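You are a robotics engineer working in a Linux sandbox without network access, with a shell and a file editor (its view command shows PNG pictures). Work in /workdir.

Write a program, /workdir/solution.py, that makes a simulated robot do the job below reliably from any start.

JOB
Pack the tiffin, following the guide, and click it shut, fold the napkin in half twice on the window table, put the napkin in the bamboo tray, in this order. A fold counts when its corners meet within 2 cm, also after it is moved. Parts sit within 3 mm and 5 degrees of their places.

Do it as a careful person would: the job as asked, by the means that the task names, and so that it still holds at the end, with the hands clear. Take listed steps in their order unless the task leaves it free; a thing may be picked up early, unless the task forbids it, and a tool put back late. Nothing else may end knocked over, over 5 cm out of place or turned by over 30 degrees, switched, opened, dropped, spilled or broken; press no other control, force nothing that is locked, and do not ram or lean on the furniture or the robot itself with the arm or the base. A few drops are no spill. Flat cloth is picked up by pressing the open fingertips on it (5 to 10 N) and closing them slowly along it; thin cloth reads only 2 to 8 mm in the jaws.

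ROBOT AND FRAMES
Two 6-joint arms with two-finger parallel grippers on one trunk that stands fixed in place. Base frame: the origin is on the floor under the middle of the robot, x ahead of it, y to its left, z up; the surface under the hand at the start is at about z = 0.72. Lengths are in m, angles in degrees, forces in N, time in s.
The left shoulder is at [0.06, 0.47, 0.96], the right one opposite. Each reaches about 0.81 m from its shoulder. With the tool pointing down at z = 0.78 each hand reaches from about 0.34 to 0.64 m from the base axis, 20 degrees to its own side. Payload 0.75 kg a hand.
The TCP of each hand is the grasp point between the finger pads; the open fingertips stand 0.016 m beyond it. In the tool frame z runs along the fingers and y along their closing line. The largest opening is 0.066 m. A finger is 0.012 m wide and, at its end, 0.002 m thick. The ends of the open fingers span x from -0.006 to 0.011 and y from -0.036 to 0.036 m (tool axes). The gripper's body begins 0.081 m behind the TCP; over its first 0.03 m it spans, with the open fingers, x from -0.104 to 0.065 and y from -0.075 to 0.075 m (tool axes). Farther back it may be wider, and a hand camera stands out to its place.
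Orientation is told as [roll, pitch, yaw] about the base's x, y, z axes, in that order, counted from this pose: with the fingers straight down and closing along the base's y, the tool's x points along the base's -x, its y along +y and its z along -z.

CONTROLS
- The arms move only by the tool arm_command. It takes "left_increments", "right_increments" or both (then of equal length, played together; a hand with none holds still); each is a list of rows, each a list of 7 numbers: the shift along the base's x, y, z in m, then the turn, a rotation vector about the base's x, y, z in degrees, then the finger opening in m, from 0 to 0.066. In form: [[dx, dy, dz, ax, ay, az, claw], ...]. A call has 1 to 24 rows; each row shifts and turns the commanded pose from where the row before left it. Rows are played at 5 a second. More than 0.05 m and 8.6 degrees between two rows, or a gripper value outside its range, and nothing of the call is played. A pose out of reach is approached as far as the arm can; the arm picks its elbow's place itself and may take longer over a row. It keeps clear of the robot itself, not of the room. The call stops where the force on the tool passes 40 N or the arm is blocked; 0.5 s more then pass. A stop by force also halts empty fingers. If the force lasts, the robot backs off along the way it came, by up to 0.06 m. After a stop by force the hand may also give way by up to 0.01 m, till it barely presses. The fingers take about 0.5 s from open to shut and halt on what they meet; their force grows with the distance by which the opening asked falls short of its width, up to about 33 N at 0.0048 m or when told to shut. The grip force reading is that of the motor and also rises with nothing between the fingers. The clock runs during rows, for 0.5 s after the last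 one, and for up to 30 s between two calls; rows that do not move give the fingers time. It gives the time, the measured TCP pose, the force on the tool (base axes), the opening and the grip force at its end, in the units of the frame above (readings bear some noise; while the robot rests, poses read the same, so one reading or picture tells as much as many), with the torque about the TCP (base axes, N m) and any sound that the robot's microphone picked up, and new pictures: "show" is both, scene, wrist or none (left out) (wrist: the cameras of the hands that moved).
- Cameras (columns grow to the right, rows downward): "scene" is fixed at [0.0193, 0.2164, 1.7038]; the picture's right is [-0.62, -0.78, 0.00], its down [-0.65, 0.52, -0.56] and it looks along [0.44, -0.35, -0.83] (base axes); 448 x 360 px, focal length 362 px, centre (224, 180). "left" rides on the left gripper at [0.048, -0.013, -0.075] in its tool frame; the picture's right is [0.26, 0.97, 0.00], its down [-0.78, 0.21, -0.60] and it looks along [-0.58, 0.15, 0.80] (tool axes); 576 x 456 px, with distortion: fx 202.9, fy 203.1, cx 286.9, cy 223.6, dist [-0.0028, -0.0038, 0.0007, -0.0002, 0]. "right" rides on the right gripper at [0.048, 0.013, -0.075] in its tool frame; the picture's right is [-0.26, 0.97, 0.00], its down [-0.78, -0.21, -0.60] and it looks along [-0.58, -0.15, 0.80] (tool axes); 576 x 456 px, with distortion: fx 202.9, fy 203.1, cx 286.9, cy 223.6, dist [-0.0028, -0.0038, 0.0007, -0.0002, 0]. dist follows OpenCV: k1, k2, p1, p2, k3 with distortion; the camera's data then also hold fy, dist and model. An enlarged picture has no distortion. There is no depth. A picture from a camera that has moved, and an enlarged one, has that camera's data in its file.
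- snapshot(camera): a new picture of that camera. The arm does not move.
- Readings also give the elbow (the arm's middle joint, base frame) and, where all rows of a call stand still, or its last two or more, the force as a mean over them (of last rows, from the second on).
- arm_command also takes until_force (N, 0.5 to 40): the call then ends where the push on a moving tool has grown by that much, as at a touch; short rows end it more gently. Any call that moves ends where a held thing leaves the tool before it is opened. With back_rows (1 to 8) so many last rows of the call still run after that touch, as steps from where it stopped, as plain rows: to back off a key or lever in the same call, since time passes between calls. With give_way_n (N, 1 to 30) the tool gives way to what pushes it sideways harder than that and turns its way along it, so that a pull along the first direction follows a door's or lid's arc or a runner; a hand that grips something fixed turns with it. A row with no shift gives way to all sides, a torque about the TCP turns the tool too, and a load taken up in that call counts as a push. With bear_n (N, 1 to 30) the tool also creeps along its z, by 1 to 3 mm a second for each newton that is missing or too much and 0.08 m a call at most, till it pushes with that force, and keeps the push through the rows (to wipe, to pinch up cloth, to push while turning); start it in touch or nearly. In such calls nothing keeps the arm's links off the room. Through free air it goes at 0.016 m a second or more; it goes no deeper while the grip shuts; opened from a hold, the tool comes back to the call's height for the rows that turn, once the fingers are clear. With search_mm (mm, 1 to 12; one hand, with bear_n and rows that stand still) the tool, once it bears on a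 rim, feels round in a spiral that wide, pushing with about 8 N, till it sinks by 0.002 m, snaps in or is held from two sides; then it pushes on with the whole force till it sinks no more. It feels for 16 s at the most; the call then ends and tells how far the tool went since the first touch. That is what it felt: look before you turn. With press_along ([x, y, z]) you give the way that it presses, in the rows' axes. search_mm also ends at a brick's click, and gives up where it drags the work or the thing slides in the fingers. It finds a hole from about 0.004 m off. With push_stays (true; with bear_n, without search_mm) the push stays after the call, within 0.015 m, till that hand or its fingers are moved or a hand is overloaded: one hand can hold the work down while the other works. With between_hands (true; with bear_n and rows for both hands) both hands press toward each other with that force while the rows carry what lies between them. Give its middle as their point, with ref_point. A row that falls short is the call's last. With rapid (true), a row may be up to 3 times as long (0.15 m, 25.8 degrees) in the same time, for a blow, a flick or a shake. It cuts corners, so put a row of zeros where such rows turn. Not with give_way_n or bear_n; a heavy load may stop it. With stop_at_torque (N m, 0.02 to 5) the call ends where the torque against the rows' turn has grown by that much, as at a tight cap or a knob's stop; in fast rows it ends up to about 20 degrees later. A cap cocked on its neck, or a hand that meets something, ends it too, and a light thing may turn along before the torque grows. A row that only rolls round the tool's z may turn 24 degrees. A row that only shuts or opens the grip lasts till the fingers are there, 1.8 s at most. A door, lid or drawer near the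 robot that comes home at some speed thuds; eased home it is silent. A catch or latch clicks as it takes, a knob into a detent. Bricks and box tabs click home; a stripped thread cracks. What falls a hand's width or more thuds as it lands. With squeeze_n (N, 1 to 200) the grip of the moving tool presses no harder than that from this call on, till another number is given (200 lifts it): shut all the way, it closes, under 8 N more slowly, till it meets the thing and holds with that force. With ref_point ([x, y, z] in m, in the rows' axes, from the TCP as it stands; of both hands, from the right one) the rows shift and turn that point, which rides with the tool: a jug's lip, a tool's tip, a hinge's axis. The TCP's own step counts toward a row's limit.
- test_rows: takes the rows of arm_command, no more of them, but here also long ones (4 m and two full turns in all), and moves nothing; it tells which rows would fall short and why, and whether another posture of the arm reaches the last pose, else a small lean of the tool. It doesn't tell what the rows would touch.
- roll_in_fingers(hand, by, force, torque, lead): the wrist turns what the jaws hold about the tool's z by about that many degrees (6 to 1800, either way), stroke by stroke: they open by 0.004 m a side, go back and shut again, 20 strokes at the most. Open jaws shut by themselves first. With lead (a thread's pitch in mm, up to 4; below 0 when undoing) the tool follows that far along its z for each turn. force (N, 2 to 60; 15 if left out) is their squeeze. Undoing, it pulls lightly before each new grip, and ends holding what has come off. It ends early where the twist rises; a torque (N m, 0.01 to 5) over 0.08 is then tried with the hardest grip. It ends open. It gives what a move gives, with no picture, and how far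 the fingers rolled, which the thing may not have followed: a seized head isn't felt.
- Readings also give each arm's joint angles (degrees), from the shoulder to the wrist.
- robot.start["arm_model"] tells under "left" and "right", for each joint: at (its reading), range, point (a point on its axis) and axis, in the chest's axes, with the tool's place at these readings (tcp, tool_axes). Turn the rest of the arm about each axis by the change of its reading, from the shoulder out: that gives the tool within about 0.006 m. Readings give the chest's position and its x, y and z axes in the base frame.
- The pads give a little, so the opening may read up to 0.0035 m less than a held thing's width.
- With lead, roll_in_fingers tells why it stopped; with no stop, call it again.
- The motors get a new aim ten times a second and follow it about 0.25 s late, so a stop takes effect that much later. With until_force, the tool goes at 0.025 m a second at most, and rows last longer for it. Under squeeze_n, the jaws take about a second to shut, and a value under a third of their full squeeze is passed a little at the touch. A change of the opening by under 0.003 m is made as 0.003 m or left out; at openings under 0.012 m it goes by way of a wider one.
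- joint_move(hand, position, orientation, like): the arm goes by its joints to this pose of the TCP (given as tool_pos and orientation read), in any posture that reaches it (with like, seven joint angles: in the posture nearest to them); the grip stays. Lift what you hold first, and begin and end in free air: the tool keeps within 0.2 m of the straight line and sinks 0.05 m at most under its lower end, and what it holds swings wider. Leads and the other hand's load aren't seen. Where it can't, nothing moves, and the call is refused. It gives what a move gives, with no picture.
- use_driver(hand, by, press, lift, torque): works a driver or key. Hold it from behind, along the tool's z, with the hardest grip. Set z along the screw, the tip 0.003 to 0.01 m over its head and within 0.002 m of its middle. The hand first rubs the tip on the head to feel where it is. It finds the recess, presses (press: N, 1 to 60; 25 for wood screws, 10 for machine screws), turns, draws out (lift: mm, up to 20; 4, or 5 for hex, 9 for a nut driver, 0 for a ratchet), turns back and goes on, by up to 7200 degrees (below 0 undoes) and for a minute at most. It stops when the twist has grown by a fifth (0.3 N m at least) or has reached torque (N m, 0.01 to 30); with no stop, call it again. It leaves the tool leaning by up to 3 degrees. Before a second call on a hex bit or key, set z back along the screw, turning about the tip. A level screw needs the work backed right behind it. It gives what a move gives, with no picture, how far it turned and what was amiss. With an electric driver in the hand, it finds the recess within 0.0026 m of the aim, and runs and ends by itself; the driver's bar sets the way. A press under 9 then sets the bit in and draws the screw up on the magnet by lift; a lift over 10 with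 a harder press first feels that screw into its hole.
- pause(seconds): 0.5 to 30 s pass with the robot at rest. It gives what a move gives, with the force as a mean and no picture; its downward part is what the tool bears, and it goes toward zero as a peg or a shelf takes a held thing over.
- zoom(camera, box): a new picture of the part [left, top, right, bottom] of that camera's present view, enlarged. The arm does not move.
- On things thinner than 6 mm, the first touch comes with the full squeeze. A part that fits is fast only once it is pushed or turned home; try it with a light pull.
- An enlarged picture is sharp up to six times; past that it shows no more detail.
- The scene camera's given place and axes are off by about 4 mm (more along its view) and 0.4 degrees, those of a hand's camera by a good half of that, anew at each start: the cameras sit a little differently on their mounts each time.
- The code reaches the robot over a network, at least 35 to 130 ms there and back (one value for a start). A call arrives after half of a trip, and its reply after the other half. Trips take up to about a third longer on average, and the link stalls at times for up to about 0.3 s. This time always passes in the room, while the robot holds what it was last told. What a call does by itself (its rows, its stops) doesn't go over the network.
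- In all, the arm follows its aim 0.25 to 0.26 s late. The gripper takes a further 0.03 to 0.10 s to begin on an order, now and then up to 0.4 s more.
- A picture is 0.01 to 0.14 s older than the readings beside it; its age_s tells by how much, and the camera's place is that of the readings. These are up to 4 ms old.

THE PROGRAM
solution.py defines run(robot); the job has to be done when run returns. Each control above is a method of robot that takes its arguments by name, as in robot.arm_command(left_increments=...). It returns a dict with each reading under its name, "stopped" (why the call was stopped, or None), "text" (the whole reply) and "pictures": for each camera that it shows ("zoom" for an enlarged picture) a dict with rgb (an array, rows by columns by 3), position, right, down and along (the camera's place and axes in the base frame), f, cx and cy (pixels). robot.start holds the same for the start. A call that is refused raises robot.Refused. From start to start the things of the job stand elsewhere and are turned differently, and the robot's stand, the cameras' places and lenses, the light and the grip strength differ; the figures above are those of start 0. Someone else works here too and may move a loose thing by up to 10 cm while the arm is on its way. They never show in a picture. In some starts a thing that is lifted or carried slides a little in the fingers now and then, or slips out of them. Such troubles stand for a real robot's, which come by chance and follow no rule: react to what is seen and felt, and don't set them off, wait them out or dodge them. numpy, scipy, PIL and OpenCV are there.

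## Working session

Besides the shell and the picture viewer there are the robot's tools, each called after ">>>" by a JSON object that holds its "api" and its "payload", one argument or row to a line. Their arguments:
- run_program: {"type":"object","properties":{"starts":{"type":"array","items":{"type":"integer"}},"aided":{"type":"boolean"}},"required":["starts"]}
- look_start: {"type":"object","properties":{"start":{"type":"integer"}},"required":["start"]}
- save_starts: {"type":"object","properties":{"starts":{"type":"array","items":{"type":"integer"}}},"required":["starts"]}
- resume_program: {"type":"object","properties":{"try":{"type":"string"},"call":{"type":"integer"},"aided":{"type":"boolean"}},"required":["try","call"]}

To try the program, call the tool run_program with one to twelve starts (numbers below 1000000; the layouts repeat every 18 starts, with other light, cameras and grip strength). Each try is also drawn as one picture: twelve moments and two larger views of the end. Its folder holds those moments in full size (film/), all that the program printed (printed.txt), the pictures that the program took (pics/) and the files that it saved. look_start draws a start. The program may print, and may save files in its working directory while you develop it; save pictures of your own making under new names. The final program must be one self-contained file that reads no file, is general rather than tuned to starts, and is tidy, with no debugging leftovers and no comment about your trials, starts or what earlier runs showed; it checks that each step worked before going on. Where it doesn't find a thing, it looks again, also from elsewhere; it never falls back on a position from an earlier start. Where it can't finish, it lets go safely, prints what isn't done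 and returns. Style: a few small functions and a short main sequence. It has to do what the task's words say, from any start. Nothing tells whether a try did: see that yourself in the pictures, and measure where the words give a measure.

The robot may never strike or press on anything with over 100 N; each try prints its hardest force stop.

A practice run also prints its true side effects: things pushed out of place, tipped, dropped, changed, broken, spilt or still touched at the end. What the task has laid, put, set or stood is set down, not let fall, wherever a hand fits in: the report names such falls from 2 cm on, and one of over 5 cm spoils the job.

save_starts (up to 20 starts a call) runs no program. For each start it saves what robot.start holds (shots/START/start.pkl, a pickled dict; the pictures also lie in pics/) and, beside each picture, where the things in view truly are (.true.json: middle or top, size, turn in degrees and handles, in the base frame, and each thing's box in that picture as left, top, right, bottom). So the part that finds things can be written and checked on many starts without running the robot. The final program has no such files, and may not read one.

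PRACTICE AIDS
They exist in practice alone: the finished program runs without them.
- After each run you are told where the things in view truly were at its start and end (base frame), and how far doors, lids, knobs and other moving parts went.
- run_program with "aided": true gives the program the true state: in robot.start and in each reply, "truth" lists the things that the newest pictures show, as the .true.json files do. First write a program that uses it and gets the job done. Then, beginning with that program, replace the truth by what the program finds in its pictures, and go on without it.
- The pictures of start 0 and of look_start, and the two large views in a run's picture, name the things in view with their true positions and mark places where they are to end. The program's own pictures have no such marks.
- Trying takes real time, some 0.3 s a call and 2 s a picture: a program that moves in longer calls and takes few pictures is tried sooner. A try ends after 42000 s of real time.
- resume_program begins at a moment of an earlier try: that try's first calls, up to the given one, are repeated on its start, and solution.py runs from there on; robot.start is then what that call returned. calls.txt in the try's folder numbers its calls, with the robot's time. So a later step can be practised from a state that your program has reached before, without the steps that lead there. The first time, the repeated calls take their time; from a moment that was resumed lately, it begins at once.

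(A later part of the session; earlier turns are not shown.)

View /workdir/a.png

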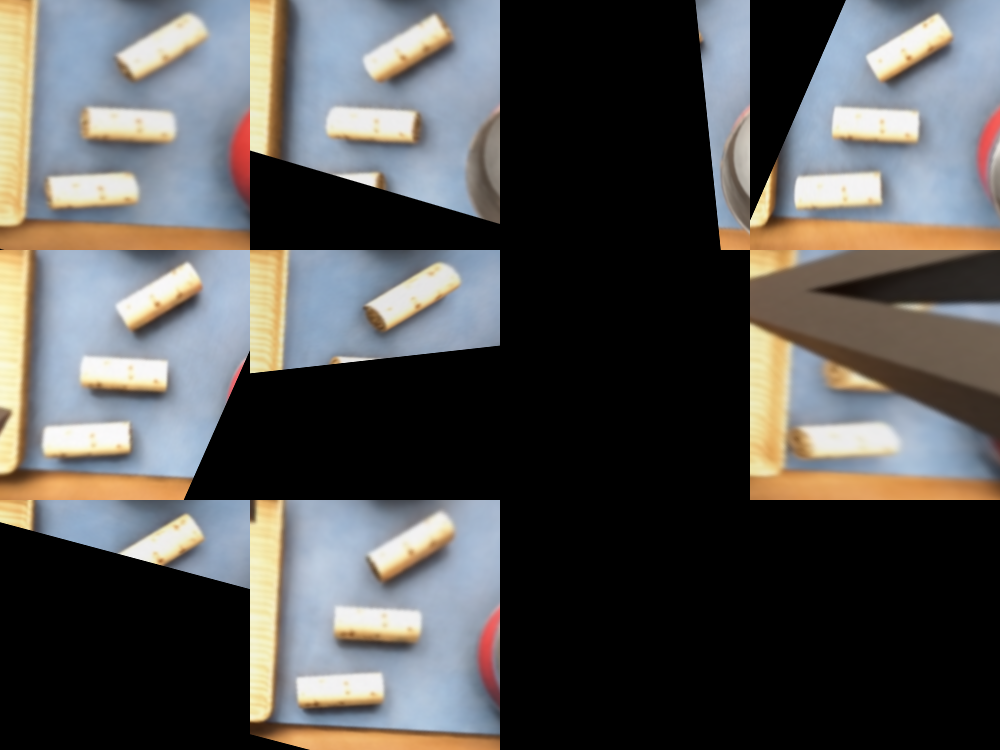

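```bash
cd /workdir; cat > an63.py <<'E'
exec(open('off.py').read())
def DEBUG(*a): pass
bench,V=final_bench('runs/173_start209'); ims=[]
for p,y in (([.412,-.468,.739],121),([.298,-.412,.739],93),([.35,-.441,.739],87)):
    t=Thing('roti',p,np.radians(y)); near=[v for v in V if gap(v.pos,t.pos)<1.7*(v.pos[2]-t.pos[2])]; t.fit(near); print(t.support)
    for v in (V[0],V[1],V[3],V[4]):
        own,found,out,n=t.marks(v,2.5); px=v.project(t.pos+own@t.rot.T); miss=((px-found)*out).sum(1); print('  ',v.tag,n,len(own),(abs(miss)<1).sum(),np.percentile(miss,[10,50,90]).round(1) if len(miss) else '',np.median(sample(v.rgb,v.project(t.pos+t.shape.skin@t.rot.T)),0).round(), np.percentile(v.rgb,99.5,axis=(0,1)).round())
        c=v.project(t.pos); S=4; M=np.float32([[S,0,128-S*c[0]],[0,S,110-S*c[1]]]); im=cv2.warpAffine(v.rgb.clip(0,255).astype(np.uint8),M,(256,220))
        for a,b in zip(px,found): cv2.circle(im,tuple(np.int32(M@np.r_[a,1])),1,(0,255,0),-1); cv2.circle(im,tuple(np.int32(M@np.r_[b,1])),1,(255,0,0),-1)
        ims.append(im)
cv2.imwrite('a.png',np.vstack([np.hstack(ims[4*i:4*i+4]) for i in range(3)])[...,::-1])
E
python3 an63.py; ls data | head -50; ls runs/*/state.pkl | wc -l; grep -l 'take_stock\|bench.search' an*.py
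```

```text
0.6755050840439415
   004_right 60 56 56 [-0.6 -0.4  0.1] [235. 233. 226.] [240. 235. 230.]
   007_right 60 41 41 [-0.6 -0.4  0.1] [238. 236. 213.] [240. 237. 237.]
   012_right 60 43 43 [-0.6 -0.4  0.3] [247. 246. 239.] [249. 247. 247.]
   016_right 60 37 36 [-0.7 -0.1  0.4] [249. 246. 217.] [252. 249. 248.]
0.5813704445734429
   004_right 60 48 48 [-0.4 -0.2  0.3] [235. 234. 227.] [240. 235. 230.]
   007_right 14 7 7 [-0.   0.   0.7] [0. 0. 0.] [240. 237. 237.]
   012_right 60 37 36 [-0.6 -0.3  0. ] [244. 244. 243.] [249. 247. 247.]
   016_right 60 37 37 [-0.5  0.   0.6] [250. 250. 247.] [252. 249. 248.]
0.39440785341832124
   004_right 60 40 40 [-0.4 -0.1  0.2] [235. 233. 221.] [240. 235. 230.]
   007_right 60 37 37 [-0.4 -0.1  0.3] [238. 237. 235.] [240. 237. 237.]
   012_right 60 31 31 [-0.4 -0.1  0.1] [245. 245. 240.] [249. 247. 247.]
   016_right 60 29 28 [-0.1  0.3  0.4] [250. 249. 240.] [252. 249. 248.]
c14.pkl
c2.pkl
c22.pkl
c27.pkl
s108_18.pkl
s108_19.pkl
s108_23.pkl
s108_28.pkl
s12.pkl
s15.pkl
s17.pkl
s29.pkl
s33_10.pkl
s33_14.pkl
s33_3.pkl
s33_5.pkl
s34.pkl
s34_10.pkl
s39_10.pkl
s39_14.pkl
s39_3.pkl
s39_5.pkl
s42_7.pkl
s59_3.pkl
s59_4.pkl
s63_3.pkl
s67_12.pkl
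s67_3.pkl
s67_4.pkl
s82_4.pkl
s87_4.pkl
s89_1.pkl
s89_11.pkl
s89_18.pkl
s89_19.pkl
s89_23.pkl
s89_28.pkl
s9.pkl
s93_19.pkl
sv0.pkl
sv10.pkl
sv12.pkl
sv13.pkl
sv14.pkl
sv16.pkl
sv17.pkl
sv2.pkl
sv21.pkl
sv22.pkl
sv24.pkl
294
an62.py
```

View /workdir/a.png

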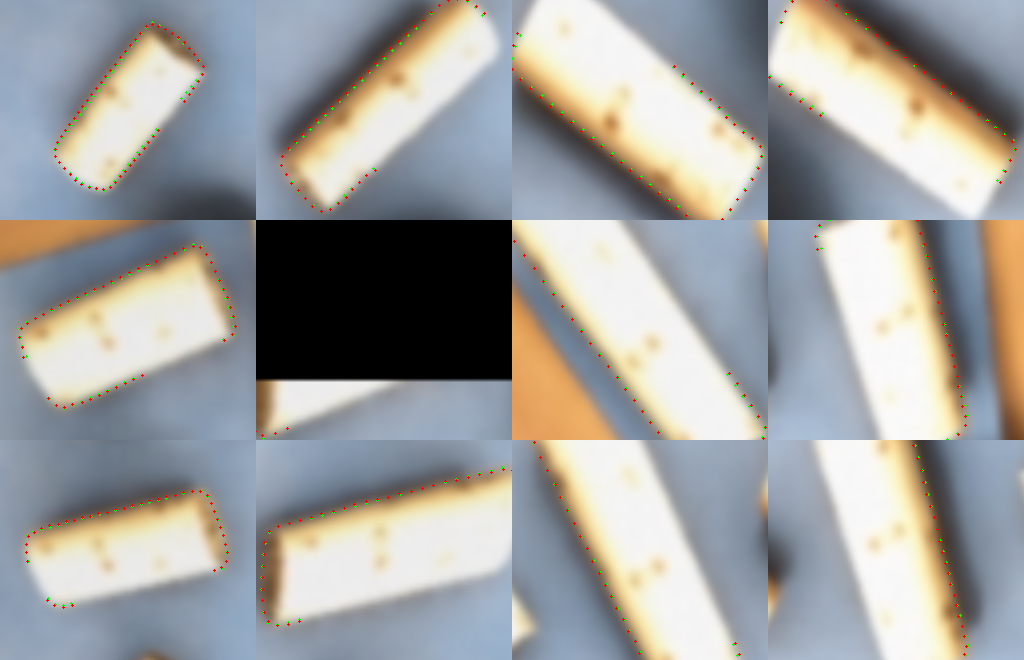

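```bash
cd /workdir; python3 - <<'E'
p='src/50_things.py'; s=open(p).read()
s=s.replace('''        found, clear = find_edges(view.layers, pixels, outward, reach, 0.12)
''','''        glaring = self.small & (sample(view.rgb, pixels - 3 * outward).min(1) > 190)
        found, clear = find_edges(view.layers, pixels, outward, reach, np.where(glaring, 0.06, 0.12))
''')
open(p,'w').write(s)
E
./build.sh t.py; python3 an63.py | grep -v '^ '; nproc; cat > an64.py <<'E'
exec(open('off.py').read())
import sys
from multiprocessing import Pool
def one(folder):
    global DEBUG
    got={}
    def DEBUG(tag,*a):
        if tag=='search': got[a[0]]=a[1]
    try: bench,V=final_bench(folder)
    except Exception as e: return folder+' '+repr(e)[:50]
    out=[]
    for kind,shape in SHAPES.items():
        before=list(bench.things); kept=bench.search(kind,V,bench.board[:2]+[.02,.05],(.29,.45),bench.things)[:shape.count]; bench.things+=kept
        m={t:x for x,t in got[kind]}; false=[x for x,t in got[kind] if not any(bench.overlap(t,o) for o in before+kept)]
        out.append('%s%2d/%2d'%('!'*(shape.count-len(kept)),100*min([m[t] for t in kept]+[.99]),100*max(false+[0])))
    return folder[5:]+' '+' '.join(out)
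fs={}
for f in sorted(glob.glob('runs/1[5-9]?_start*')):
    if len(glob.glob(f+'/pics/00[1-3]_scene.json')) and int(f[5:8])>=int(sys.argv[1]) and f[5:8] not in('154','155','158','159','161','164','165','166','167','168','169','170'): fs[f.split('start')[1]]=f
with Pool(2) as p:
    for r in p.imap(one,fs.values()): print(r,flush=True)
E
OMP_NUM_THREADS=1 timeout 560 python3 an64.py 153 > f1/margins.txt; wc -l f1/margins.txt; python3 - <<'E'
import re
for l in open('/workdir/f1/margins.txt'):
    v=[(int(a),int(b)) for a,b in re.findall(r'(-?\d+)/ ?(\d+)',l)]
    if '!' in l or len(v)<7 or any(a-b<20 for a,b in v) or min(v[5][0],v[6][0])<58 or min(a for a,b in v)<35: print(l,end='')
E
```

```text
0.9522782133010188
0.9877152207477643
0.9907307978174488
2
58 f1/margins.txt
157_start38 62/ 8 50/14 67/ 0 79/ 0 76/14 90/15 !76/14
171_start72 55/14 30/ 0 55/ 0 82/ 0 56/15 90/48 86/ 9
172_start77 59/ 9 31/ 0 64/ 0 71/ 0 77/ 0 96/48 82/ 6
```

```bash
cd /workdir; tail -11 f1/margins.txt; python3 - <<'E'
import re,numpy as np
V=np.array([[(int(a),int(b)) for a,b in re.findall(r'(-?\d+)/ ?(\d+)',l)] for l in open('/workdir/f1/margins.txt')])
print('true min',np.sort(V[...,0],0)[:3].T.tolist()); print('false max',np.sort(V[...,1],0)[-3:].T.tolist())
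E
cat > an65.py <<'E'
exec(open('off.py').read())
def DEBUG(tag,*a):
    if tag=='search' and a[0] in('laddoo',): print(a[0],[(round(float(m),2),round(float(t.support),2),t.pos.round(3).tolist(),(t.hue(V)*100).round().tolist()) for m,t in sorted(a[1],key=lambda e:-e[0])[:6]])
bench,V=final_bench('runs/157_start38'); print(bench.board)
for kind,shape in SHAPES.items(): bench.things+=bench.search(kind,V,bench.board[:2]+[.02,.05],(.29,.45),bench.things)[:shape.count]
print([(t.kind,t.pos.round(3)) for t in bench.things if t.kind in('laddoo','tray')])
for o in json.load(open('shots/38/pics/000_scene.true.json')) if os.path.exists('shots/38/pics/000_scene.true.json') else []:
    if 'laddoo' in str(o): print(str(o)[:150])
E
python3 an65.py; ls shots/38 shots/38/pics; ls -d runs/*start38
```

```text
172_start83 64/ 0 51/ 0 72/ 0 78/ 0 77/ 0 85/26 92/ 7
173_start200 80/ 3 56/16 68/ 0 76/ 0 94/ 1 95/17 88/12
173_start201 63/ 0 52/ 0 69/ 0 76/ 0 85/18 86/42 77/10
173_start202 74/ 0 45/ 1 58/ 0 81/ 0 66/11 94/31 69/17
173_start203 70/16 52/ 1 67/ 0 75/ 0 74/ 6 94/44 76/14
173_start204 64/ 0 61/ 0 72/ 0 75/ 0 98/11 98/36 95/ 6
173_start205 61/ 0 55/ 0 77/ 0 78/ 0 90/13 97/42 88/66
173_start206 66/ 0 44/ 0 73/ 0 71/ 0 85/14 66/24 86/34
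173_start207 68/ 0 59/ 0 73/ 0 81/ 0 90/ 3 90/52 95/ 6
173_start208 62/ 2 50/ 0 68/ 0 71/ 0 73/19 93/30 83/ 2
173_start209 76/ 0 43/ 0 68/ 0 72/ 0 70/12 84/27 84/12
true min [[48, 51, 52], [30, 31, 35], [52, 55, 55], [65, 66, 68], [56, 66, 66], [66, 67, 76], [61, 68, 69]]
false max [[17, 20, 33], [14, 16, 21], [0, 0, 0], [0, 0, 0], [21, 23, 23], [59, 59, 59], [34, 37, 66]]
[ 0.482 -0.441 -0.025]
laddoo [(0.99, 1.0, [0.552, -0.282, 0.747], [21.0, 22.0]), (0.84, 0.87, [0.654, -0.27, 0.737], [24.0, 22.0]), (0.76, 0.78, [0.65, -0.197, 0.738], [24.0, 20.0]), (0.14, 0.19, [0.495, -0.322, 0.745], [13.0, 14.0]), (0.1, 0.29, [0.48, -0.427, 0.747], [3.0, 10.0]), (0.08, 0.13, [0.498, -0.17, 0.746], [13.0, 13.0])]
[('tray', array([ 0.419, -0.245,  0.749])), ('laddoo', array([ 0.552, -0.282,  0.747])), ('laddoo', array([ 0.654, -0.27 ,  0.737])), ('laddoo', array([ 0.65 , -0.197,  0.738]))]
shots/38:
pics
start.pkl

shots/38/pics:
000_left.json
000_left.png
000_left.true.json
000_right.json
000_right.png
000_right.true.json
000_scene.json
000_scene.png
000_scene.true.json
runs/157_start38
runs/160_start38
```

```bash
cd /workdir; sed -i "s#bench,V=final_bench('runs/157_start38'); print(bench.board)#bench,V=final_bench('runs/160_start38'); V=V+final_views('runs/160_start38',slice(7,12),A=bench.arm)[1]#" an65.py; python3 an65.py | head -1; ./final.sh; python3 unused.py; cp solution.py old/final_174.py
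```

```text
0
1819 solution.py
undefined []
unused globals []
long 5 163Traceback (most recent call last):
  File "/workdir/an65.py", line 4, in <module>
    bench,V=final_bench('runs/160_start38'); V=V+final_views('runs/160_start38',slice(7,12),A=bench.arm)[1]
            ~~~~~~~~~~~^^^^^^^^^^^^^^^^^^^^
  File "<string>", line 41, in final_bench
IndexError: list index out of range
```

>>> {"api": "run_program", "payload": {
  "starts": [207,209,210,211,212,213,214,215,216,217]
}}

```text
start 207: the program ran to its end; ended at 1256 s after 1031 calls; force stops 0; side effects: none; picture: runs/174_start207/film.png
truly, at the start (base frame, m): yellow rice tin middle [0.588, -0.419, 0.752], turned 166.0 degrees; roti roll middle [0.339, -0.383, 0.739], turned 4.0 degrees; roti roll middle [0.42, -0.393, 0.739], turned -10.0 degrees; roti roll middle [0.466, -0.408, 0.739], turned 0.0 degrees; laddoo sweet middle [0.704, -0.14, 0.736], turned 84.0 degrees; laddoo sweet middle [0.553, -0.273, 0.747], turned -90.0 degrees; laddoo sweet middle [0.622, -0.199, 0.747], turned -90.0 degrees; laddoo sweet middle [0.64, -0.269, 0.747], turned -55.0 degrees; red tiffin tin middle [0.385, -0.544, 0.752], turned -90.0 degrees; green tiffin tin middle [0.47, -0.671, 0.755], turned -90.0 degrees; tiffin lid middle [0.57, -0.559, 0.744], turned -90.0 degrees; napkin middle [0.445, 0.154, 0.72], its own corners [[0.348, 0.318, 0.721], [0.282, 0.067, 0.721], [0.536, -0.003, 0.721], [0.601, 0.249, 0.722]], 100% lying open; window table top [0.655, -0.4, 0.72], turned -90.0 degrees; tray top [0.419, -0.235, 0.733], turned -90.0 degrees; bamboo tray middle [0.419, -0.235, 0.739], turned -90.0 degrees; blue board middle [0.486, -0.433, 0.724], turned -90.0 degrees
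truly, at the end (base frame, m): yellow rice tin middle [0.594, -0.425, 0.752], turned 161.0 degrees; red tiffin tin middle [0.594, -0.425, 0.792], turned -97.0 degrees; green tiffin tin middle [0.594, -0.425, 0.835], turned -83.0 degrees; tiffin lid middle [0.594, -0.425, 0.871], turned -90.0 degrees; napkin middle [0.425, -0.233, 0.738], its own corners [[0.364, -0.169, 0.736], [0.37, -0.169, 0.734], [0.369, -0.168, 0.735], [0.37, -0.165, 0.736]], 26% lying open; tray top [0.42, -0.235, 0.733], turned -90.0 degrees; bamboo tray middle [0.42, -0.235, 0.739], turned -90.0 degrees; blue board middle [0.486, -0.433, 0.724], turned -90.0 degrees
lid: stopped in row 5 (right hand): the held thing left the tool; the commanded pose is now the measured one; trying again

start 209: the program ran to its end; ended at 891 s after 671 calls; force stops 0; side effects: none; picture: runs/174_start209/film.png
truly, at the start (base frame, m): yellow rice tin middle [0.526, -0.451, 0.752], turned -93.0 degrees; roti roll middle [0.298, -0.412, 0.739], turned 3.0 degrees; roti roll middle [0.35, -0.441, 0.739], turned -3.0 degrees; roti roll middle [0.411, -0.468, 0.739], turned -149.0 degrees; laddoo sweet middle [0.513, -0.22, 0.747], turned 91.0 degrees; laddoo sweet middle [0.508, -0.284, 0.747], turned -31.0 degrees; laddoo sweet middle [0.577, -0.244, 0.747], turned -93.0 degrees; laddoo sweet middle [0.572, -0.319, 0.747], turned -93.0 degrees; red tiffin tin middle [0.323, -0.577, 0.752], turned -93.0 degrees; green tiffin tin middle [0.401, -0.708, 0.755], turned -93.0 degrees; tiffin lid middle [0.507, -0.601, 0.744], turned -93.0 degrees; napkin middle [0.433, 0.131, 0.72], its own corners [[0.308, 0.275, 0.721], [0.289, 0.016, 0.721], [0.551, -0.006, 0.721], [0.57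, 0.253, 0.722]], 100% lying open; window table top [0.605, -0.45, 0.72], turned -90.0 degrees; tray top [0.373, -0.269, 0.733], turned -93.0 degrees; bamboo tray middle [0.373, -0.269, 0.739], turned -93.0 degrees; blue board middle [0.429, -0.471, 0.724], turned -93.0 degrees
truly, at the end (base frame, m): yellow rice tin middle [0.529, -0.448, 0.752], turned -93.0 degrees; red tiffin tin middle [0.529, -0.448, 0.792], turned -94.0 degrees; green tiffin tin middle [0.529, -0.448, 0.835], turned -93.0 degrees; tiffin lid middle [0.529, -0.448, 0.871], turned -93.0 degrees; napkin middle [0.376, -0.263, 0.737], its own corners [[0.324, -0.198, 0.736], [0.319, -0.195, 0.734], [0.321, -0.195, 0.734], [0.332, -0.191, 0.736]], 26% lying open; window table top [0.605, -0.45, 0.72], turned -90.0 degrees; tray top [0.373, -0.269, 0.733], turned -93.0 degrees; bamboo tray middle [0.373, -0.269, 0.739], turned -93.0 degrees; blue board middle [0.43, -0.471, 0.724], turned -93.0 degrees

start 210: the program ran to its end; ended at 970 s after 741 calls; force stops 0; side effects: none; picture: runs/174_start210/film.png
truly, at the start (base frame, m): yellow rice tin middle [0.53, -0.465, 0.752], turned -90.0 degrees; roti roll middle [0.294, -0.465, 0.739], turned 0.0 degrees; roti roll middle [0.354, -0.465, 0.739], turned 0.0 degrees; roti roll middle [0.414, -0.465, 0.739], turned 0.0 degrees; laddoo sweet middle [0.501, -0.255, 0.747], turned -90.0 degrees; laddoo sweet middle [0.501, -0.33, 0.747], turned -90.0 degrees; laddoo sweet middle [0.558, -0.212, 0.747], turned 65.0 degrees; laddoo sweet middle [0.587, -0.304, 0.747], turned -101.0 degrees; red tiffin tin middle [0.335, -0.602, 0.752], turned -90.0 degrees; green tiffin tin middle [0.42, -0.728, 0.755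], turned -90.0 degrees; tiffin lid middle [0.52, -0.615, 0.744], turned -90.0 degrees; napkin middle [0.392, 0.16, 0.72], its own corners [[0.261, 0.299, 0.721], [0.253, 0.039, 0.721], [0.516, 0.027, 0.721], [0.524, 0.287, 0.722]], 100% lying open; window table top [0.605, -0.45, 0.72], turned -90.0 degrees; tray top [0.367, -0.292, 0.733], turned -90.0 degrees; blue board middle [0.435, -0.49, 0.724], turned -90.0 degrees; bamboo tray middle [0.367, -0.292, 0.739], turned -90.0 degrees
truly, at the end (base frame, m): yellow rice tin middle [0.534, -0.461, 0.752], turned -89.0 degrees; red tiffin tin middle [0.534, -0.461, 0.792], turned -87.0 degrees; green tiffin tin middle [0.534, -0.461, 0.835], turned -88.0 degrees; tiffin lid middle [0.534, -0.461, 0.871], turned -90.0 degrees; napkin middle [0.368, -0.284, 0.737], its own corners [[0.311, -0.219, 0.735], [0.312, -0.218, 0.734], [0.315, -0.218, 0.734], [0.318, -0.214, 0.736]], 27% lying open; window table top [0.605, -0.45, 0.72], turned -90.0 degrees; tray top [0.367, -0.292, 0.733], turned -90.0 degrees; bamboo tray middle [0.367, -0.292, 0.739], turned -90.0 degrees; blue board middle [0.435, -0.49, 0.724], turned -90.0 degrees

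start 211: the program ran to its end; ended at 938 s after 763 calls; force stops 0; side effects: none; picture: runs/174_start211/film.png
truly, at the start (base frame, m): yellow rice tin middle [0.53, -0.465, 0.752], turned -90.0 degrees; roti roll middle [0.294, -0.465, 0.739], turned 0.0 degrees; roti roll middle [0.354, -0.465, 0.739], turned 0.0 degrees; roti roll middle [0.398, -0.461, 0.739], turned -180.0 degrees; laddoo sweet middle [0.577, -0.2, 0.747], turned -72.0 degrees; laddoo sweet middle [0.501, -0.33, 0.747], turned -90.0 degrees; laddoo sweet middle [0.569, -0.255, 0.747], turned -90.0 degrees; laddoo sweet middle [0.566, -0.317, 0.747], turned 123.0 degrees; red tiffin tin middle [0.335, -0.602, 0.752], turned -90.0 degrees; green tiffin tin middle [0.42, -0.728, 0.755], turned -90.0 degrees; tiffin lid middle [0.52, -0.615, 0.744], turned -90.0 degrees; napkin middle [0.478, 0.127, 0.72], its own corners [[0.337, 0.256, 0.721], [0.347, -0.004, 0.721], [0.609, 0.002, 0.721], [0.6, 0.262, 0.722]], 100% lying open; window table top [0.605, -0.45, 0.72], turned -90.0 degrees; tray top [0.367, -0.292, 0.733], turned -90.0 degrees; bamboo tray middle [0.367, -0.292, 0.739], turned -90.0 degrees; blue board middle [0.435, -0.49, 0.724], turned -90.0 degrees
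truly, at the end (base frame, m): yellow rice tin middle [0.533, -0.462, 0.752], turned -90.0 degrees; red tiffin tin middle [0.533, -0.462, 0.792], turned -88.0 degrees; green tiffin tin middle [0.533, -0.462, 0.835], turned -88.0 degrees; tiffin lid middle [0.533, -0.462, 0.871], turned -90.0 degrees; napkin middle [0.371, -0.288, 0.737], its own corners [[0.317, -0.226, 0.736], [0.313, -0.222, 0.734], [0.311, -0.222, 0.735], [0.322, -0.224, 0.736]], 27% lying open; window table top [0.605, -0.45, 0.72], turned -90.0 degrees; tray top [0.367, -0.292, 0.733], turned -90.0 degrees; bamboo tray middle [0.367, -0.292, 0.739], turned -90.0 degrees; blue board middle [0.435, -0.49, 0.724], turned -90.0 degrees

start 212: the program ran to its end; ended at 1051 s after 853 calls; force stops 0; side effects: none; picture: runs/174_start212/film.png
truly, at the start (base frame, m): yellow rice tin middle [0.58, -0.415, 0.752], turned -90.0 degrees; roti roll middle [0.344, -0.415, 0.739], turned 0.0 degrees; roti roll middle [0.401, -0.389, 0.739], turned -39.0 degrees; roti roll middle [0.464, -0.415, 0.739], turned 0.0 degrees; laddoo sweet middle [0.551, -0.205, 0.747], turned -90.0 degrees; laddoo sweet middle [0.551, -0.28, 0.747], turned -90.0 degrees; laddoo sweet middle [0.622, -0.187, 0.747], turned -172.0 degrees; laddoo sweet middle [0.607, -0.252, 0.747], turned 122.0 degrees; red tiffin tin middle [0.385, -0.552, 0.752], turned -90.0 degrees; green tiffin tin middle [0.47, -0.678, 0.755], turned -90.0 degrees; tiffin lid middle [0.57, -0.565, 0.744], turned -90.0 degrees; napkin middle [0.516, 0.141, 0.72], its own corners [[0.357, 0.246, 0.721], [0.407, -0.009, 0.721], [0.666, 0.039, 0.721], [0.615, 0.294, 0.722]], 100% lying open; window table top [0.655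, -0.4, 0.72], turned -90.0 degrees; tray top [0.417, -0.242, 0.733], turned -90.0 degrees; bamboo tray middle [0.417, -0.242, 0.739], turned -90.0 degrees; blue board middle [0.485, -0.44, 0.724], turned -90.0 degrees
truly, at the end (base frame, m): yellow rice tin middle [0.58, -0.412, 0.752], turned -91.0 degrees; red tiffin tin middle [0.58, -0.412, 0.792], turned -91.0 degrees; green tiffin tin middle [0.58, -0.412, 0.835], turned -86.0 degrees; tiffin lid middle [0.58, -0.412, 0.871], turned -90.0 degrees; napkin middle [0.418, -0.233, 0.737], its own corners [[0.348, -0.175, 0.735], [0.36, -0.177, 0.734], [0.359, -0.171, 0.735], [0.351, -0.17, 0.735]], 27% lying open; window table top [0.655, -0.4, 0.72], turned -90.0 degrees; tray top [0.417, -0.242, 0.733], turned -90.0 degrees; bamboo tray middle [0.417, -0.242, 0.739], turned -90.0 degrees; blue board middle [0.485, -0.44, 0.724], turned -90.0 degrees

start 213: the program ran to its end; ended at 1245 s after 962 calls; force stops 0; side effects: none; picture: runs/174_start213/film.png
truly, at the start (base frame, m): yellow rice tin middle [0.58, -0.415, 0.752], turned -90.0 degrees; roti roll middle [0.344, -0.415, 0.739], turned 0.0 degrees; roti roll middle [0.404, -0.443, 0.739], turned 84.0 degrees; roti roll middle [0.464, -0.415, 0.739], turned 0.0 degrees; laddoo sweet middle [0.631, -0.101, 0.737], turned -37.0 degrees; laddoo sweet middle [0.551, -0.28, 0.747], turned -90.0 degrees; laddoo sweet middle [0.547, -0.199, 0.747], turned -94.0 degrees; laddoo sweet middle [0.606, -0.213, 0.747], turned -109.0 degrees; red tiffin tin middle [0.385, -0.552, 0.752], turned -90.0 degrees; green tiffin tin middle [0.47, -0.678, 0.755], turned -90.0 degrees; tiffin lid middle [0.57, -0.565, 0.744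], turned -90.0 degrees; napkin middle [0.506, 0.154, 0.72], its own corners [[0.379, 0.297, 0.721], [0.364, 0.037, 0.721], [0.626, 0.018, 0.721], [0.641, 0.277, 0.722]], 100% lying open; tray top [0.41, -0.215, 0.733], turned 88.0 degrees; bamboo tray middle [0.41, -0.215, 0.739], turned 88.0 degrees; blue board middle [0.485, -0.44, 0.724], turned -90.0 degrees
truly, at the end (base frame, m): yellow rice tin middle [0.582, -0.415, 0.752], turned -91.0 degrees; red tiffin tin middle [0.582, -0.415, 0.792], turned -90.0 degrees; green tiffin tin middle [0.582, -0.415, 0.835], turned -87.0 degrees; tiffin lid middle [0.582, -0.415, 0.871], turned -90.0 degrees; napkin middle [0.409, -0.21, 0.738], its own corners [[0.351, -0.151, 0.736], [0.351, -0.148, 0.734], [0.352, -0.147, 0.734], [0.355, -0.141, 0.736]], 26% lying open; tray top [0.409, -0.219, 0.733], turned 90.0 degrees; bamboo tray middle [0.409, -0.219, 0.739], turned 90.0 degrees; blue board middle [0.485, -0.44, 0.724], turned -90.0 degrees
laddoo: stopped in row 4 (right hand): the held thing left the tool; the commanded pose is now the measured one; trying again

start 214: the program ran to its end; ended at 971 s after 768 calls; force stops 0; side effects: none; picture: runs/174_start214/film.png
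truly, at the start (base frame, m): yellow rice tin middle [0.526, -0.457, 0.752], turned -180.0 degrees; roti roll middle [0.296, -0.444, 0.739], turned 0.0 degrees; roti roll middle [0.356, -0.445, 0.739], turned 0.0 degrees; roti roll middle [0.41, -0.428, 0.739], turned 27.0 degrees; laddoo sweet middle [0.54, -0.228, 0.747], turned -100.0 degrees; laddoo sweet middle [0.504, -0.311, 0.747], turned -90.0 degrees; laddoo sweet middle [0.596, -0.217, 0.747], turned 10.0 degrees; laddoo sweet middle [0.562, -0.353, 0.747], turned -152.0 degrees; red tiffin tin middle [0.336, -0.582, 0.752], turned -90.0 degrees; green tiffin tin middle [0.42, -0.708, 0.755], turned -90.0 degrees; tiffin lid middle [0.52, -0.596, 0.744], turned -90.0 degrees; napkin middle [0.43, 0.123, 0.72], its own corners [[0.311, 0.272, 0.721], [0.281, 0.014, 0.721], [0.542, -0.019, 0.721], [0.572, 0.239, 0.722]], 100% lying open; window table top [0.605, -0.45, 0.72], turned -90.0 degrees; tray top [0.37, -0.272, 0.733], turned -90.0 degrees; blue board middle [0.436, -0.47, 0.724], turned -90.0 degrees; bamboo tray middle [0.37, -0.272, 0.739], turned -90.0 degrees
truly, at the end (base frame, m): yellow rice tin middle [0.53, -0.457, 0.752], turned 180.0 degrees; red tiffin tin middle [0.53, -0.457, 0.792], turned -89.0 degrees; green tiffin tin middle [0.53, -0.457, 0.835], turned -88.0 degrees; tiffin lid middle [0.53, -0.457, 0.871], turned -90.0 degrees; napkin middle [0.369, -0.273, 0.737], its own corners [[0.311, -0.213, 0.736], [0.315, -0.203, 0.734], [0.315, -0.204, 0.735], [0.317, -0.206, 0.736]], 27% lying open; tray top [0.37, -0.272, 0.733], turned -90.0 degrees; bamboo tray middle [0.37, -0.272, 0.739], turned -90.0 degrees; blue board middle [0.437, -0.47, 0.724], turned -90.0 degrees

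start 215: the program ran to its end; ended at 1013 s after 746 calls; force stops 0; side effects: none; picture: runs/174_start215/film.png
truly, at the start (base frame, m): yellow rice tin middle [0.53, -0.465, 0.752], turned -90.0 degrees; roti roll middle [0.294, -0.465, 0.739], turned 0.0 degrees; roti roll middle [0.354, -0.465, 0.739], turned 0.0 degrees; roti roll middle [0.414, -0.465, 0.739], turned 0.0 degrees; laddoo sweet middle [0.501, -0.255, 0.747], turned -90.0 degrees; laddoo sweet middle [0.497, -0.363, 0.747], turned 170.0 degrees; laddoo sweet middle [0.578, -0.21, 0.747], turned 98.0 degrees; laddoo sweet middle [0.572, -0.277, 0.747], turned 101.0 degrees; red tiffin tin middle [0.335, -0.602, 0.752], turned -90.0 degrees; green tiffin tin middle [0.42, -0.728, 0.755], turned -90.0 degrees; tiffin lid middle [0.52, -0.615, 0.744], turned -90.0 degrees; napkin middle [0.355, 0.082, 0.72], its own corners [[0.226, 0.223, 0.721], [0.214, -0.037, 0.721], [0.477, -0.052, 0.721], [0.488, 0.207, 0.722]], 100% lying open; window table top [0.605, -0.45, 0.72], turned -90.0 degrees; tray top [0.367, -0.292, 0.733], turned -90.0 degrees; bamboo tray middle [0.367, -0.292, 0.739], turned -90.0 degrees; blue board middle [0.435, -0.49, 0.724], turned -90.0 degrees
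truly, at the end (base frame, m): yellow rice tin middle [0.534, -0.463, 0.752], turned -90.0 degrees; red tiffin tin middle [0.534, -0.463, 0.792], turned -84.0 degrees; green tiffin tin middle [0.534, -0.463, 0.835], turned -85.0 degrees; tiffin lid middle [0.534, -0.463, 0.871], turned -90.0 degrees; napkin middle [0.364, -0.293, 0.737], its own corners [[0.307, -0.228, 0.735], [0.306, -0.24, 0.734], [0.309, -0.226, 0.734], [0.312, -0.223, 0.735]], 26% lying open; tray top [0.367, -0.292, 0.733], turned -90.0 degrees; bamboo tray middle [0.367, -0.292, 0.739], turned -90.0 degrees; blue board middle [0.435, -0.49, 0.724], turned -90.0 degrees; tiffin guide middle [0.738, -0.356, 0.853], turned -94.0 degrees

start 216: the program ran to its end; ended at 933 s after 730 calls; force stops 0; side effects: none; picture: runs/174_start216/film.png
truly, at the start (base frame, m): yellow rice tin middle [0.53, -0.465, 0.752], turned -90.0 degrees; roti roll middle [0.294, -0.465, 0.739], turned 0.0 degrees; roti roll middle [0.437, -0.562, 0.739], turned -176.0 degrees; roti roll middle [0.414, -0.465, 0.739], turned 0.0 degrees; laddoo sweet middle [0.501, -0.255, 0.747], turned -90.0 degrees; laddoo sweet middle [0.496, -0.31, 0.747], turned 172.0 degrees; laddoo sweet middle [0.563, -0.206, 0.747], turned -82.0 degrees; laddoo sweet middle [0.587, -0.339, 0.747], turned 156.0 degrees; red tiffin tin middle [0.335, -0.602, 0.752], turned -90.0 degrees; green tiffin tin middle [0.42, -0.728, 0.755], turned -90.0 degrees; tiffin lid middle [0.52, -0.615, 0.744], turned -90.0 degrees; napkin middle [0.421, 0.065, 0.72], its own corners [[0.334, 0.235, 0.721], [0.253, -0.012, 0.721], [0.502, -0.097, 0.721], [0.582, 0.15, 0.722]], 100% lying open; window table top [0.605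, -0.45, 0.72], turned -90.0 degrees; tray top [0.367, -0.292, 0.733], turned -90.0 degrees; bamboo tray middle [0.367, -0.292, 0.739], turned -90.0 degrees; blue board middle [0.435, -0.49, 0.724], turned -90.0 degrees
truly, at the end (base frame, m): yellow rice tin middle [0.534, -0.462, 0.752], turned -90.0 degrees; red tiffin tin middle [0.534, -0.462, 0.792], turned -87.0 degrees; green tiffin tin middle [0.534, -0.462, 0.835], turned -88.0 degrees; tiffin lid middle [0.534, -0.462, 0.871], turned -90.0 degrees; napkin middle [0.37, -0.281, 0.737], its own corners [[0.305, -0.222, 0.735], [0.309, -0.221, 0.734], [0.309, -0.221, 0.735], [0.31, -0.22, 0.736]], 27% lying open; window table top [0.605, -0.45, 0.72], turned -90.0 degrees; tray top [0.367, -0.292, 0.733], turned -90.0 degrees; bamboo tray middle [0.367, -0.292, 0.739], turned -90.0 degrees; blue board middle [0.435, -0.49, 0.724], turned -90.0 degrees

start 217: the program ran to its end; ended at 988 s after 775 calls; force stops 0; side effects: none; picture: runs/174_start217/film.png
truly, at the start (base frame, m): yellow rice tin middle [0.578, -0.411, 0.752], turned -90.0 degrees; roti roll middle [0.342, -0.412, 0.739], turned 0.0 degrees; roti roll middle [0.402, -0.412, 0.739], turned 0.0 degrees; roti roll middle [0.455, -0.423, 0.739], turned 15.0 degrees; laddoo sweet middle [0.549, -0.202, 0.747], turned -90.0 degrees; laddoo sweet middle [0.549, -0.277, 0.747], turned -90.0 degrees; laddoo sweet middle [0.625, -0.17, 0.747], turned -158.0 degrees; laddoo sweet middle [0.641, -0.254, 0.747], turned -134.0 degrees; red tiffin tin middle [0.383, -0.549, 0.752], turned -90.0 degrees; green tiffin tin middle [0.469, -0.675, 0.755], turned -90.0 degrees; tiffin lid middle [0.568, -0.562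, 0.744], turned -90.0 degrees; napkin middle [0.452, 0.172, 0.72], its own corners [[0.339, 0.326, 0.721], [0.299, 0.069, 0.721], [0.558, 0.025, 0.721], [0.598, 0.282, 0.722]], 100% lying open; tray top [0.415, -0.239, 0.733], turned -90.0 degrees; blue board middle [0.483, -0.437, 0.724], turned -90.0 degrees; bamboo tray middle [0.415, -0.239, 0.739], turned -90.0 degrees
truly, at the end (base frame, m): yellow rice tin middle [0.586, -0.408, 0.752], turned -88.0 degrees; red tiffin tin middle [0.586, -0.408, 0.792], turned -87.0 degrees; green tiffin tin middle [0.586, -0.408, 0.835], turned -87.0 degrees; tiffin lid middle [0.586, -0.408, 0.871], turned -90.0 degrees; napkin middle [0.415, -0.238, 0.737], its own corners [[0.357, -0.177, 0.736], [0.352, -0.176, 0.734], [0.354, -0.176, 0.735], [0.36, -0.175, 0.736]], 27% lying open; tray top [0.415, -0.239, 0.733], turned -90.0 degrees; bamboo tray middle [0.415, -0.239, 0.739], turned -90.0 degrees; blue board middle [0.483, -0.437, 0.724], turned -90.0 degrees
```

```bash
cd /workdir; cmp solution.py old/final_174.py && echo same
python3 - <<'E'
import numpy as np
C={207:[[0.364,-0.169,0.736],[0.37,-0.169,0.734],[0.369,-0.168,0.735],[0.37,-0.165,0.736]],209:[[0.324,-0.198,0.736],[0.319,-0.195,0.734],[0.321,-0.195,0.734],[0.332,-0.191,0.736]],210:[[0.311,-0.219,0.735],[0.312,-0.218,0.734],[0.315,-0.218,0.734],[0.318,-0.214,0.736]],211:[[0.317,-0.226,0.736],[0.313,-0.222,0.734],[0.311,-0.222,0.735],[0.322,-0.224,0.736]],212:[[0.348,-0.175,0.735],[0.36,-0.177,0.734],[0.359,-0.171,0.735],[0.351,-0.17,0.735]],213:[[0.351,-0.151,0.736],[0.351,-0.148,0.734],[0.352,-0.147,0.734],[0.355,-0.141,0.736]],214:[[0.311,-0.213,0.736],[0.315,-0.203,0.734],[0.315,-0.204,0.735],[0.317,-0.206,0.736]],215:[[0.307,-0.228,0.735],[0.306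,-0.24,0.734],[0.309,-0.226,0.734],[0.312,-0.223,0.735]],216:[[0.305,-0.222,0.735],[0.309,-0.221,0.734],[0.309,-0.221,0.735],[0.31,-0.22,0.736]],217:[[0.357,-0.177,0.736],[0.352,-0.176,0.734],[0.354,-0.176,0.735],[0.36,-0.175,0.736]]}
print({k:round(1e3*np.linalg.norm(np.array(c)[:,None]-c,axis=2).max()) for k,c in C.items()})
E
cat t_tif.py | cut -c1-330; cat t70.py
```

```text
same
{207: 7, 209: 14, 210: 9, 211: 11, 212: 12, 213: 11, 214: 11, 215: 18, 216: 5, 217: 8}
mm=lambda v,k=0:(np.array(v)*1e3).round(k).astype(float if k else int).tolist()
def nearest(d,t): return min(d.true(t.kind),key=lambda o:np.linalg.norm(d.thing(o).pos-t.pos))
def report(d,kinds=('red tin','roti','green tin','laddoo','lid')):
    y=np.array(d.true('yellow tin')[0]['centre']); Rm=turn(D(d.true('blue board')[0]['yaw']+90)*UP); out=[]
    for k in kinds:
        for o in d.true(k):
            e=(np.array(o['centre'])-y)@Rm
            if np.hypot(*e[:2])<.05: out.append('%s%s'%(k[:2],mm(e[:2] if k in('roti','laddoo') else e))+('y%d'%np.degrees(wrap(D(o['yaw']+90)-d.board[2],np.pi)) if k=='roti' else '')+('t%d'%o['tilt'] if o['tilt'] else ''))
    return ('Y%s '%mm(y[:2])+' '.join(out)).replace(', ',',')
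def tif_hooks(d,verbose=False):
    R=d.R; p=lambda *a:print(*[str(k).replace(', ',',') for k in a],end=' ')
    def dbg(tag,*a):
        if DRY: return
        if tag=='gripped': p(a[0].thing.kind,'y%d l%d'%(np.degrees(bearing(-R.rot[:,0])),np.degrees(np.arccos(-R.rot[2,2]))),'t=%.0f'%R.reply['t'])
        if tag=='held': h=a[0]; p('held',mm(h.pos-TIP),'%.1f'%a[1].support,'t%d'%nearest(d,a[1])['tilt'])
        if tag=='confirm' and (a[1].support<.55 or gap(a[0].pos,a[1].pos)>.006): p('<%s %.2f moved %d>'%(a[0].kind,a[1].support,1e3*gap(a[0].pos,a[1].pos)))
        if tag=='down': p('dn',mm(R.pos-a[1]))
        if tag=='over':
            d.look(); o=nearest(d,Thing(a[0].thing.kind,a[1])); e=(np.array(o['centre'])-d.true('yellow tin')[0]['centre'])@turn(D(d.true('blue board')[0]['yaw']+90)*UP); p(mm(e[:2]))
        if verbose and tag in('down','open') and a[0].thing.kind=='laddoo': d.look(); o=nearest(d,Thing('laddoo',R.tip)); e=(np.array(o['centre'])-d.true('yellow tin')[0]['centre'])@turn(D(d.true('blue board')[0]['yaw']+90)*UP); p(mm(e),'t%d'%o['tilt'])
        if tag=='press' and 'heard' in R.reply['text']: p('snap',a[0])
        if tag=='inspect':
            t=a[0]; print('seen',*[mm(((k.pos-t[0].pos)@turn(d.board[2]*UP))[:2]) for k in t[1:]],report(d,[t[-1].kind]))
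    globals().update(DEBUG=dbg,nap=lambda *a:None); hook(d)
def stock(d):
    if DRY:
        tb=d.true('blue board')[0]; d.board=np.r_[tb['centre'][:2],D(tb['yaw']+90)]; Thing.fit=lambda s,*a,**k:s; Hold.firm=lambda s:True; Bench.confirm=lambda *a:True; globals()['still_there']=lambda *a:True
        B=Bench(d.R,d.board); B.things=[d.thing(o) for o in d.T if o['name'] in NAME]; inner=press_home; globals()['press_home']=lambda *a:inner(*a) or True
        for t in B.things: t.pos[2]=max(t.pos[2],TABLE_Z+t.shape.height)
        inner2=take
        def tk(B,t,p,r,w): print('[%s %d w%d y%d l%d]'%(t.kind[:2],1e3*room(B,t,(p,r),w),w*1e3,np.degrees(bearing(-r[:,0])),np.degrees(np.arccos(min(1,-r[2,2])))),end=' '); return inner2(B,t,p,r,w)
        globals()['take']=tk
        if os.environ.get('MOVE'): B.all('yellow tin')[0].pos[:2]+=eval(os.environ['MOVE'])
        return B
    B,d.V=take_stock(d.R); d.board=B.board
    for e in d.log: e['tag']='survey'
    print('stock err',mm(max(gap(t.pos,d.thing(nearest(d,t)).pos) for t in B.things))); return B
def run(robot):
    d=Dev(robot); L,R=d.L,d.R; tif_hooks(d); inner=DEBUG
    def quiet(tag,*a):
        if tag=='confirm' and (a[1].support<.22 or gap(a[0].pos,a[1].pos)>.008) or tag=='press': inner(tag,*a)
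        if tag=='gripped': print(a[0].thing.kind[:2],end=' ')
        if tag=='over' and not a[0].thing.small: inner(tag,*a)
    globals().update(DEBUG=quiet,RETRIES=1)
    try:
        park(L); bench,views=take_stock(R); d.board=bench.board
        pack_tiffin(bench); calibrate_both(L,bench,views); d.board=bench.board; near=bench.board[0]-TABLE_EDGE
        print('\nTIFFIN t=%.0f'%L.reply['t'],report(d)); d.log=[]; hooks(d)
        fetch_napkin(L,R,fold_napkin(L,R,near),near); stow_napkin(bench)
    except Trouble as e: print('TROUBLE',e)
    finally: d.save()
    for A in (L,R): retire(A)
```

```bash
cd /workdir; cat > food.py <<'E'
exec(open('off.py').read())
import sys
from multiprocessing import Pool
def DEBUG(*a): pass
def one(folder):
    bench,V=final_bench(folder); y=bench.search('yellow tin',V,bench.board[:2]+[.02,.05],(.29,.45),[])[0]
    _,W=final_views(folder,slice(7,200),A=bench.arm); out=[]; ims=[]; Rm=turn(bench.board[2]*UP)
    for tk,z,kind,slots in (('red tin',.815,'roti',ROTI_SLOTS),('green tin',.861,'laddoo',LADDOO_SLOTS)):
        best=None
        for v in W:
            tip=v.from_tool(TIP)
            if abs(tip[2]-z-.055)<.004 and gap(tip,y.pos)<.16:
                ts=bench.search(tk,[v],tip,.05,[],z-SHAPES[tk].height) or [Thing(tk,at(tip,z)).fit([v],reach=.01)]; t=ts[0]; t.fit_rim(v)
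                fs=[Thing(kind,t.pos+Rm@at(s,SHAPES[kind].height+FLOOR-t.shape.height),bench.board[2]).fit([v],reach=.004) for s in slots]
                if sum(f.support>.35 for f in fs)>=(2 if kind=='roti' else 4): best=v,t,fs
        if best is None: out.append(kind+' ?'); ims.append(np.zeros((200,200,3),np.uint8)); continue
        v,t,fs=best
        out.append(' '.join(str(np.int32(np.round(1e3*((f.pos-t.pos)@Rm)[:2])).tolist()).replace(' ','')+('y%d'%np.degrees(wrap(f.yaw-bench.board[2],np.pi)) if kind=='roti' else '')+'?'*int(f.support<.3) for f in fs))
        ims.append(cv2.resize(ortho(v,t.pos,.062,z=z-.01,cell=.0006),(200,200)))
    im=np.vstack(ims); cv2.putText(im,folder[-3:],(3,14),0,.5,(255,0,0),2)
    return folder[-3:]+' '+' | '.join(out),im
with Pool(2) as p: R=p.map(one,sorted(glob.glob('runs/%s_start*'%sys.argv[1])),1)
for r,_ in R: print(r)
ims=[im for _,im in R]; n=(len(ims)+1)//2; ims.append(0*ims[0])
cv2.imwrite('a.png',np.vstack([np.hstack(ims[:n]),np.hstack(ims[n:2*n])])[...,::-1])
E
OMP_NUM_THREADS=1 timeout 560 python3 food.py 174
```

```text
207 [2,23]y-4 [0,-25]y-1 [1,0]y-3? | [21,-19] [-20,18] [21,20] [-19,-19]
209 [2,24]y0 [-1,-24]y0 [0,-3]y0 | [20,-20] [-18,20] [21,20] [-19,-20]
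210 roti ? | [20,-21] [-19,20] [21,19] [-20,-20]
211 [0,25]y0 [1,-24]y0 [0,-2]y0 | [19,-21] [-19,20] [20,19] [-18,-19]
212 [-2,25]y0 [-3,-25]y0 [-4,0]y0? | [20,-20] [-23,19] [19,20] [-20,-20]
213 [-1,24]y0 [-2,-24]y0 [-1,1]y0? | [25,-21] [-18,21] [18,19] [-18,-20]
214 [0,24]y0 [0,-25]y-1 [0,1]y0 | [19,-20] [-19,18] [20,19] [-20,-20]
215 [1,24]y0 [-1,-25]y-1 [0,2]y0 | [19,-19] [-18,18] [21,18] [-18,-19]
216 [0,22]y0 [0,-24]y0 [-1,0]y0? | [20,-19] [-20,19] [18,19] [-19,-18]
217 [2,24]y0 [-1,-24]y0 [-1,-1]y0? | [21,-19] [-17,20] [20,18] [-18,-20]
```

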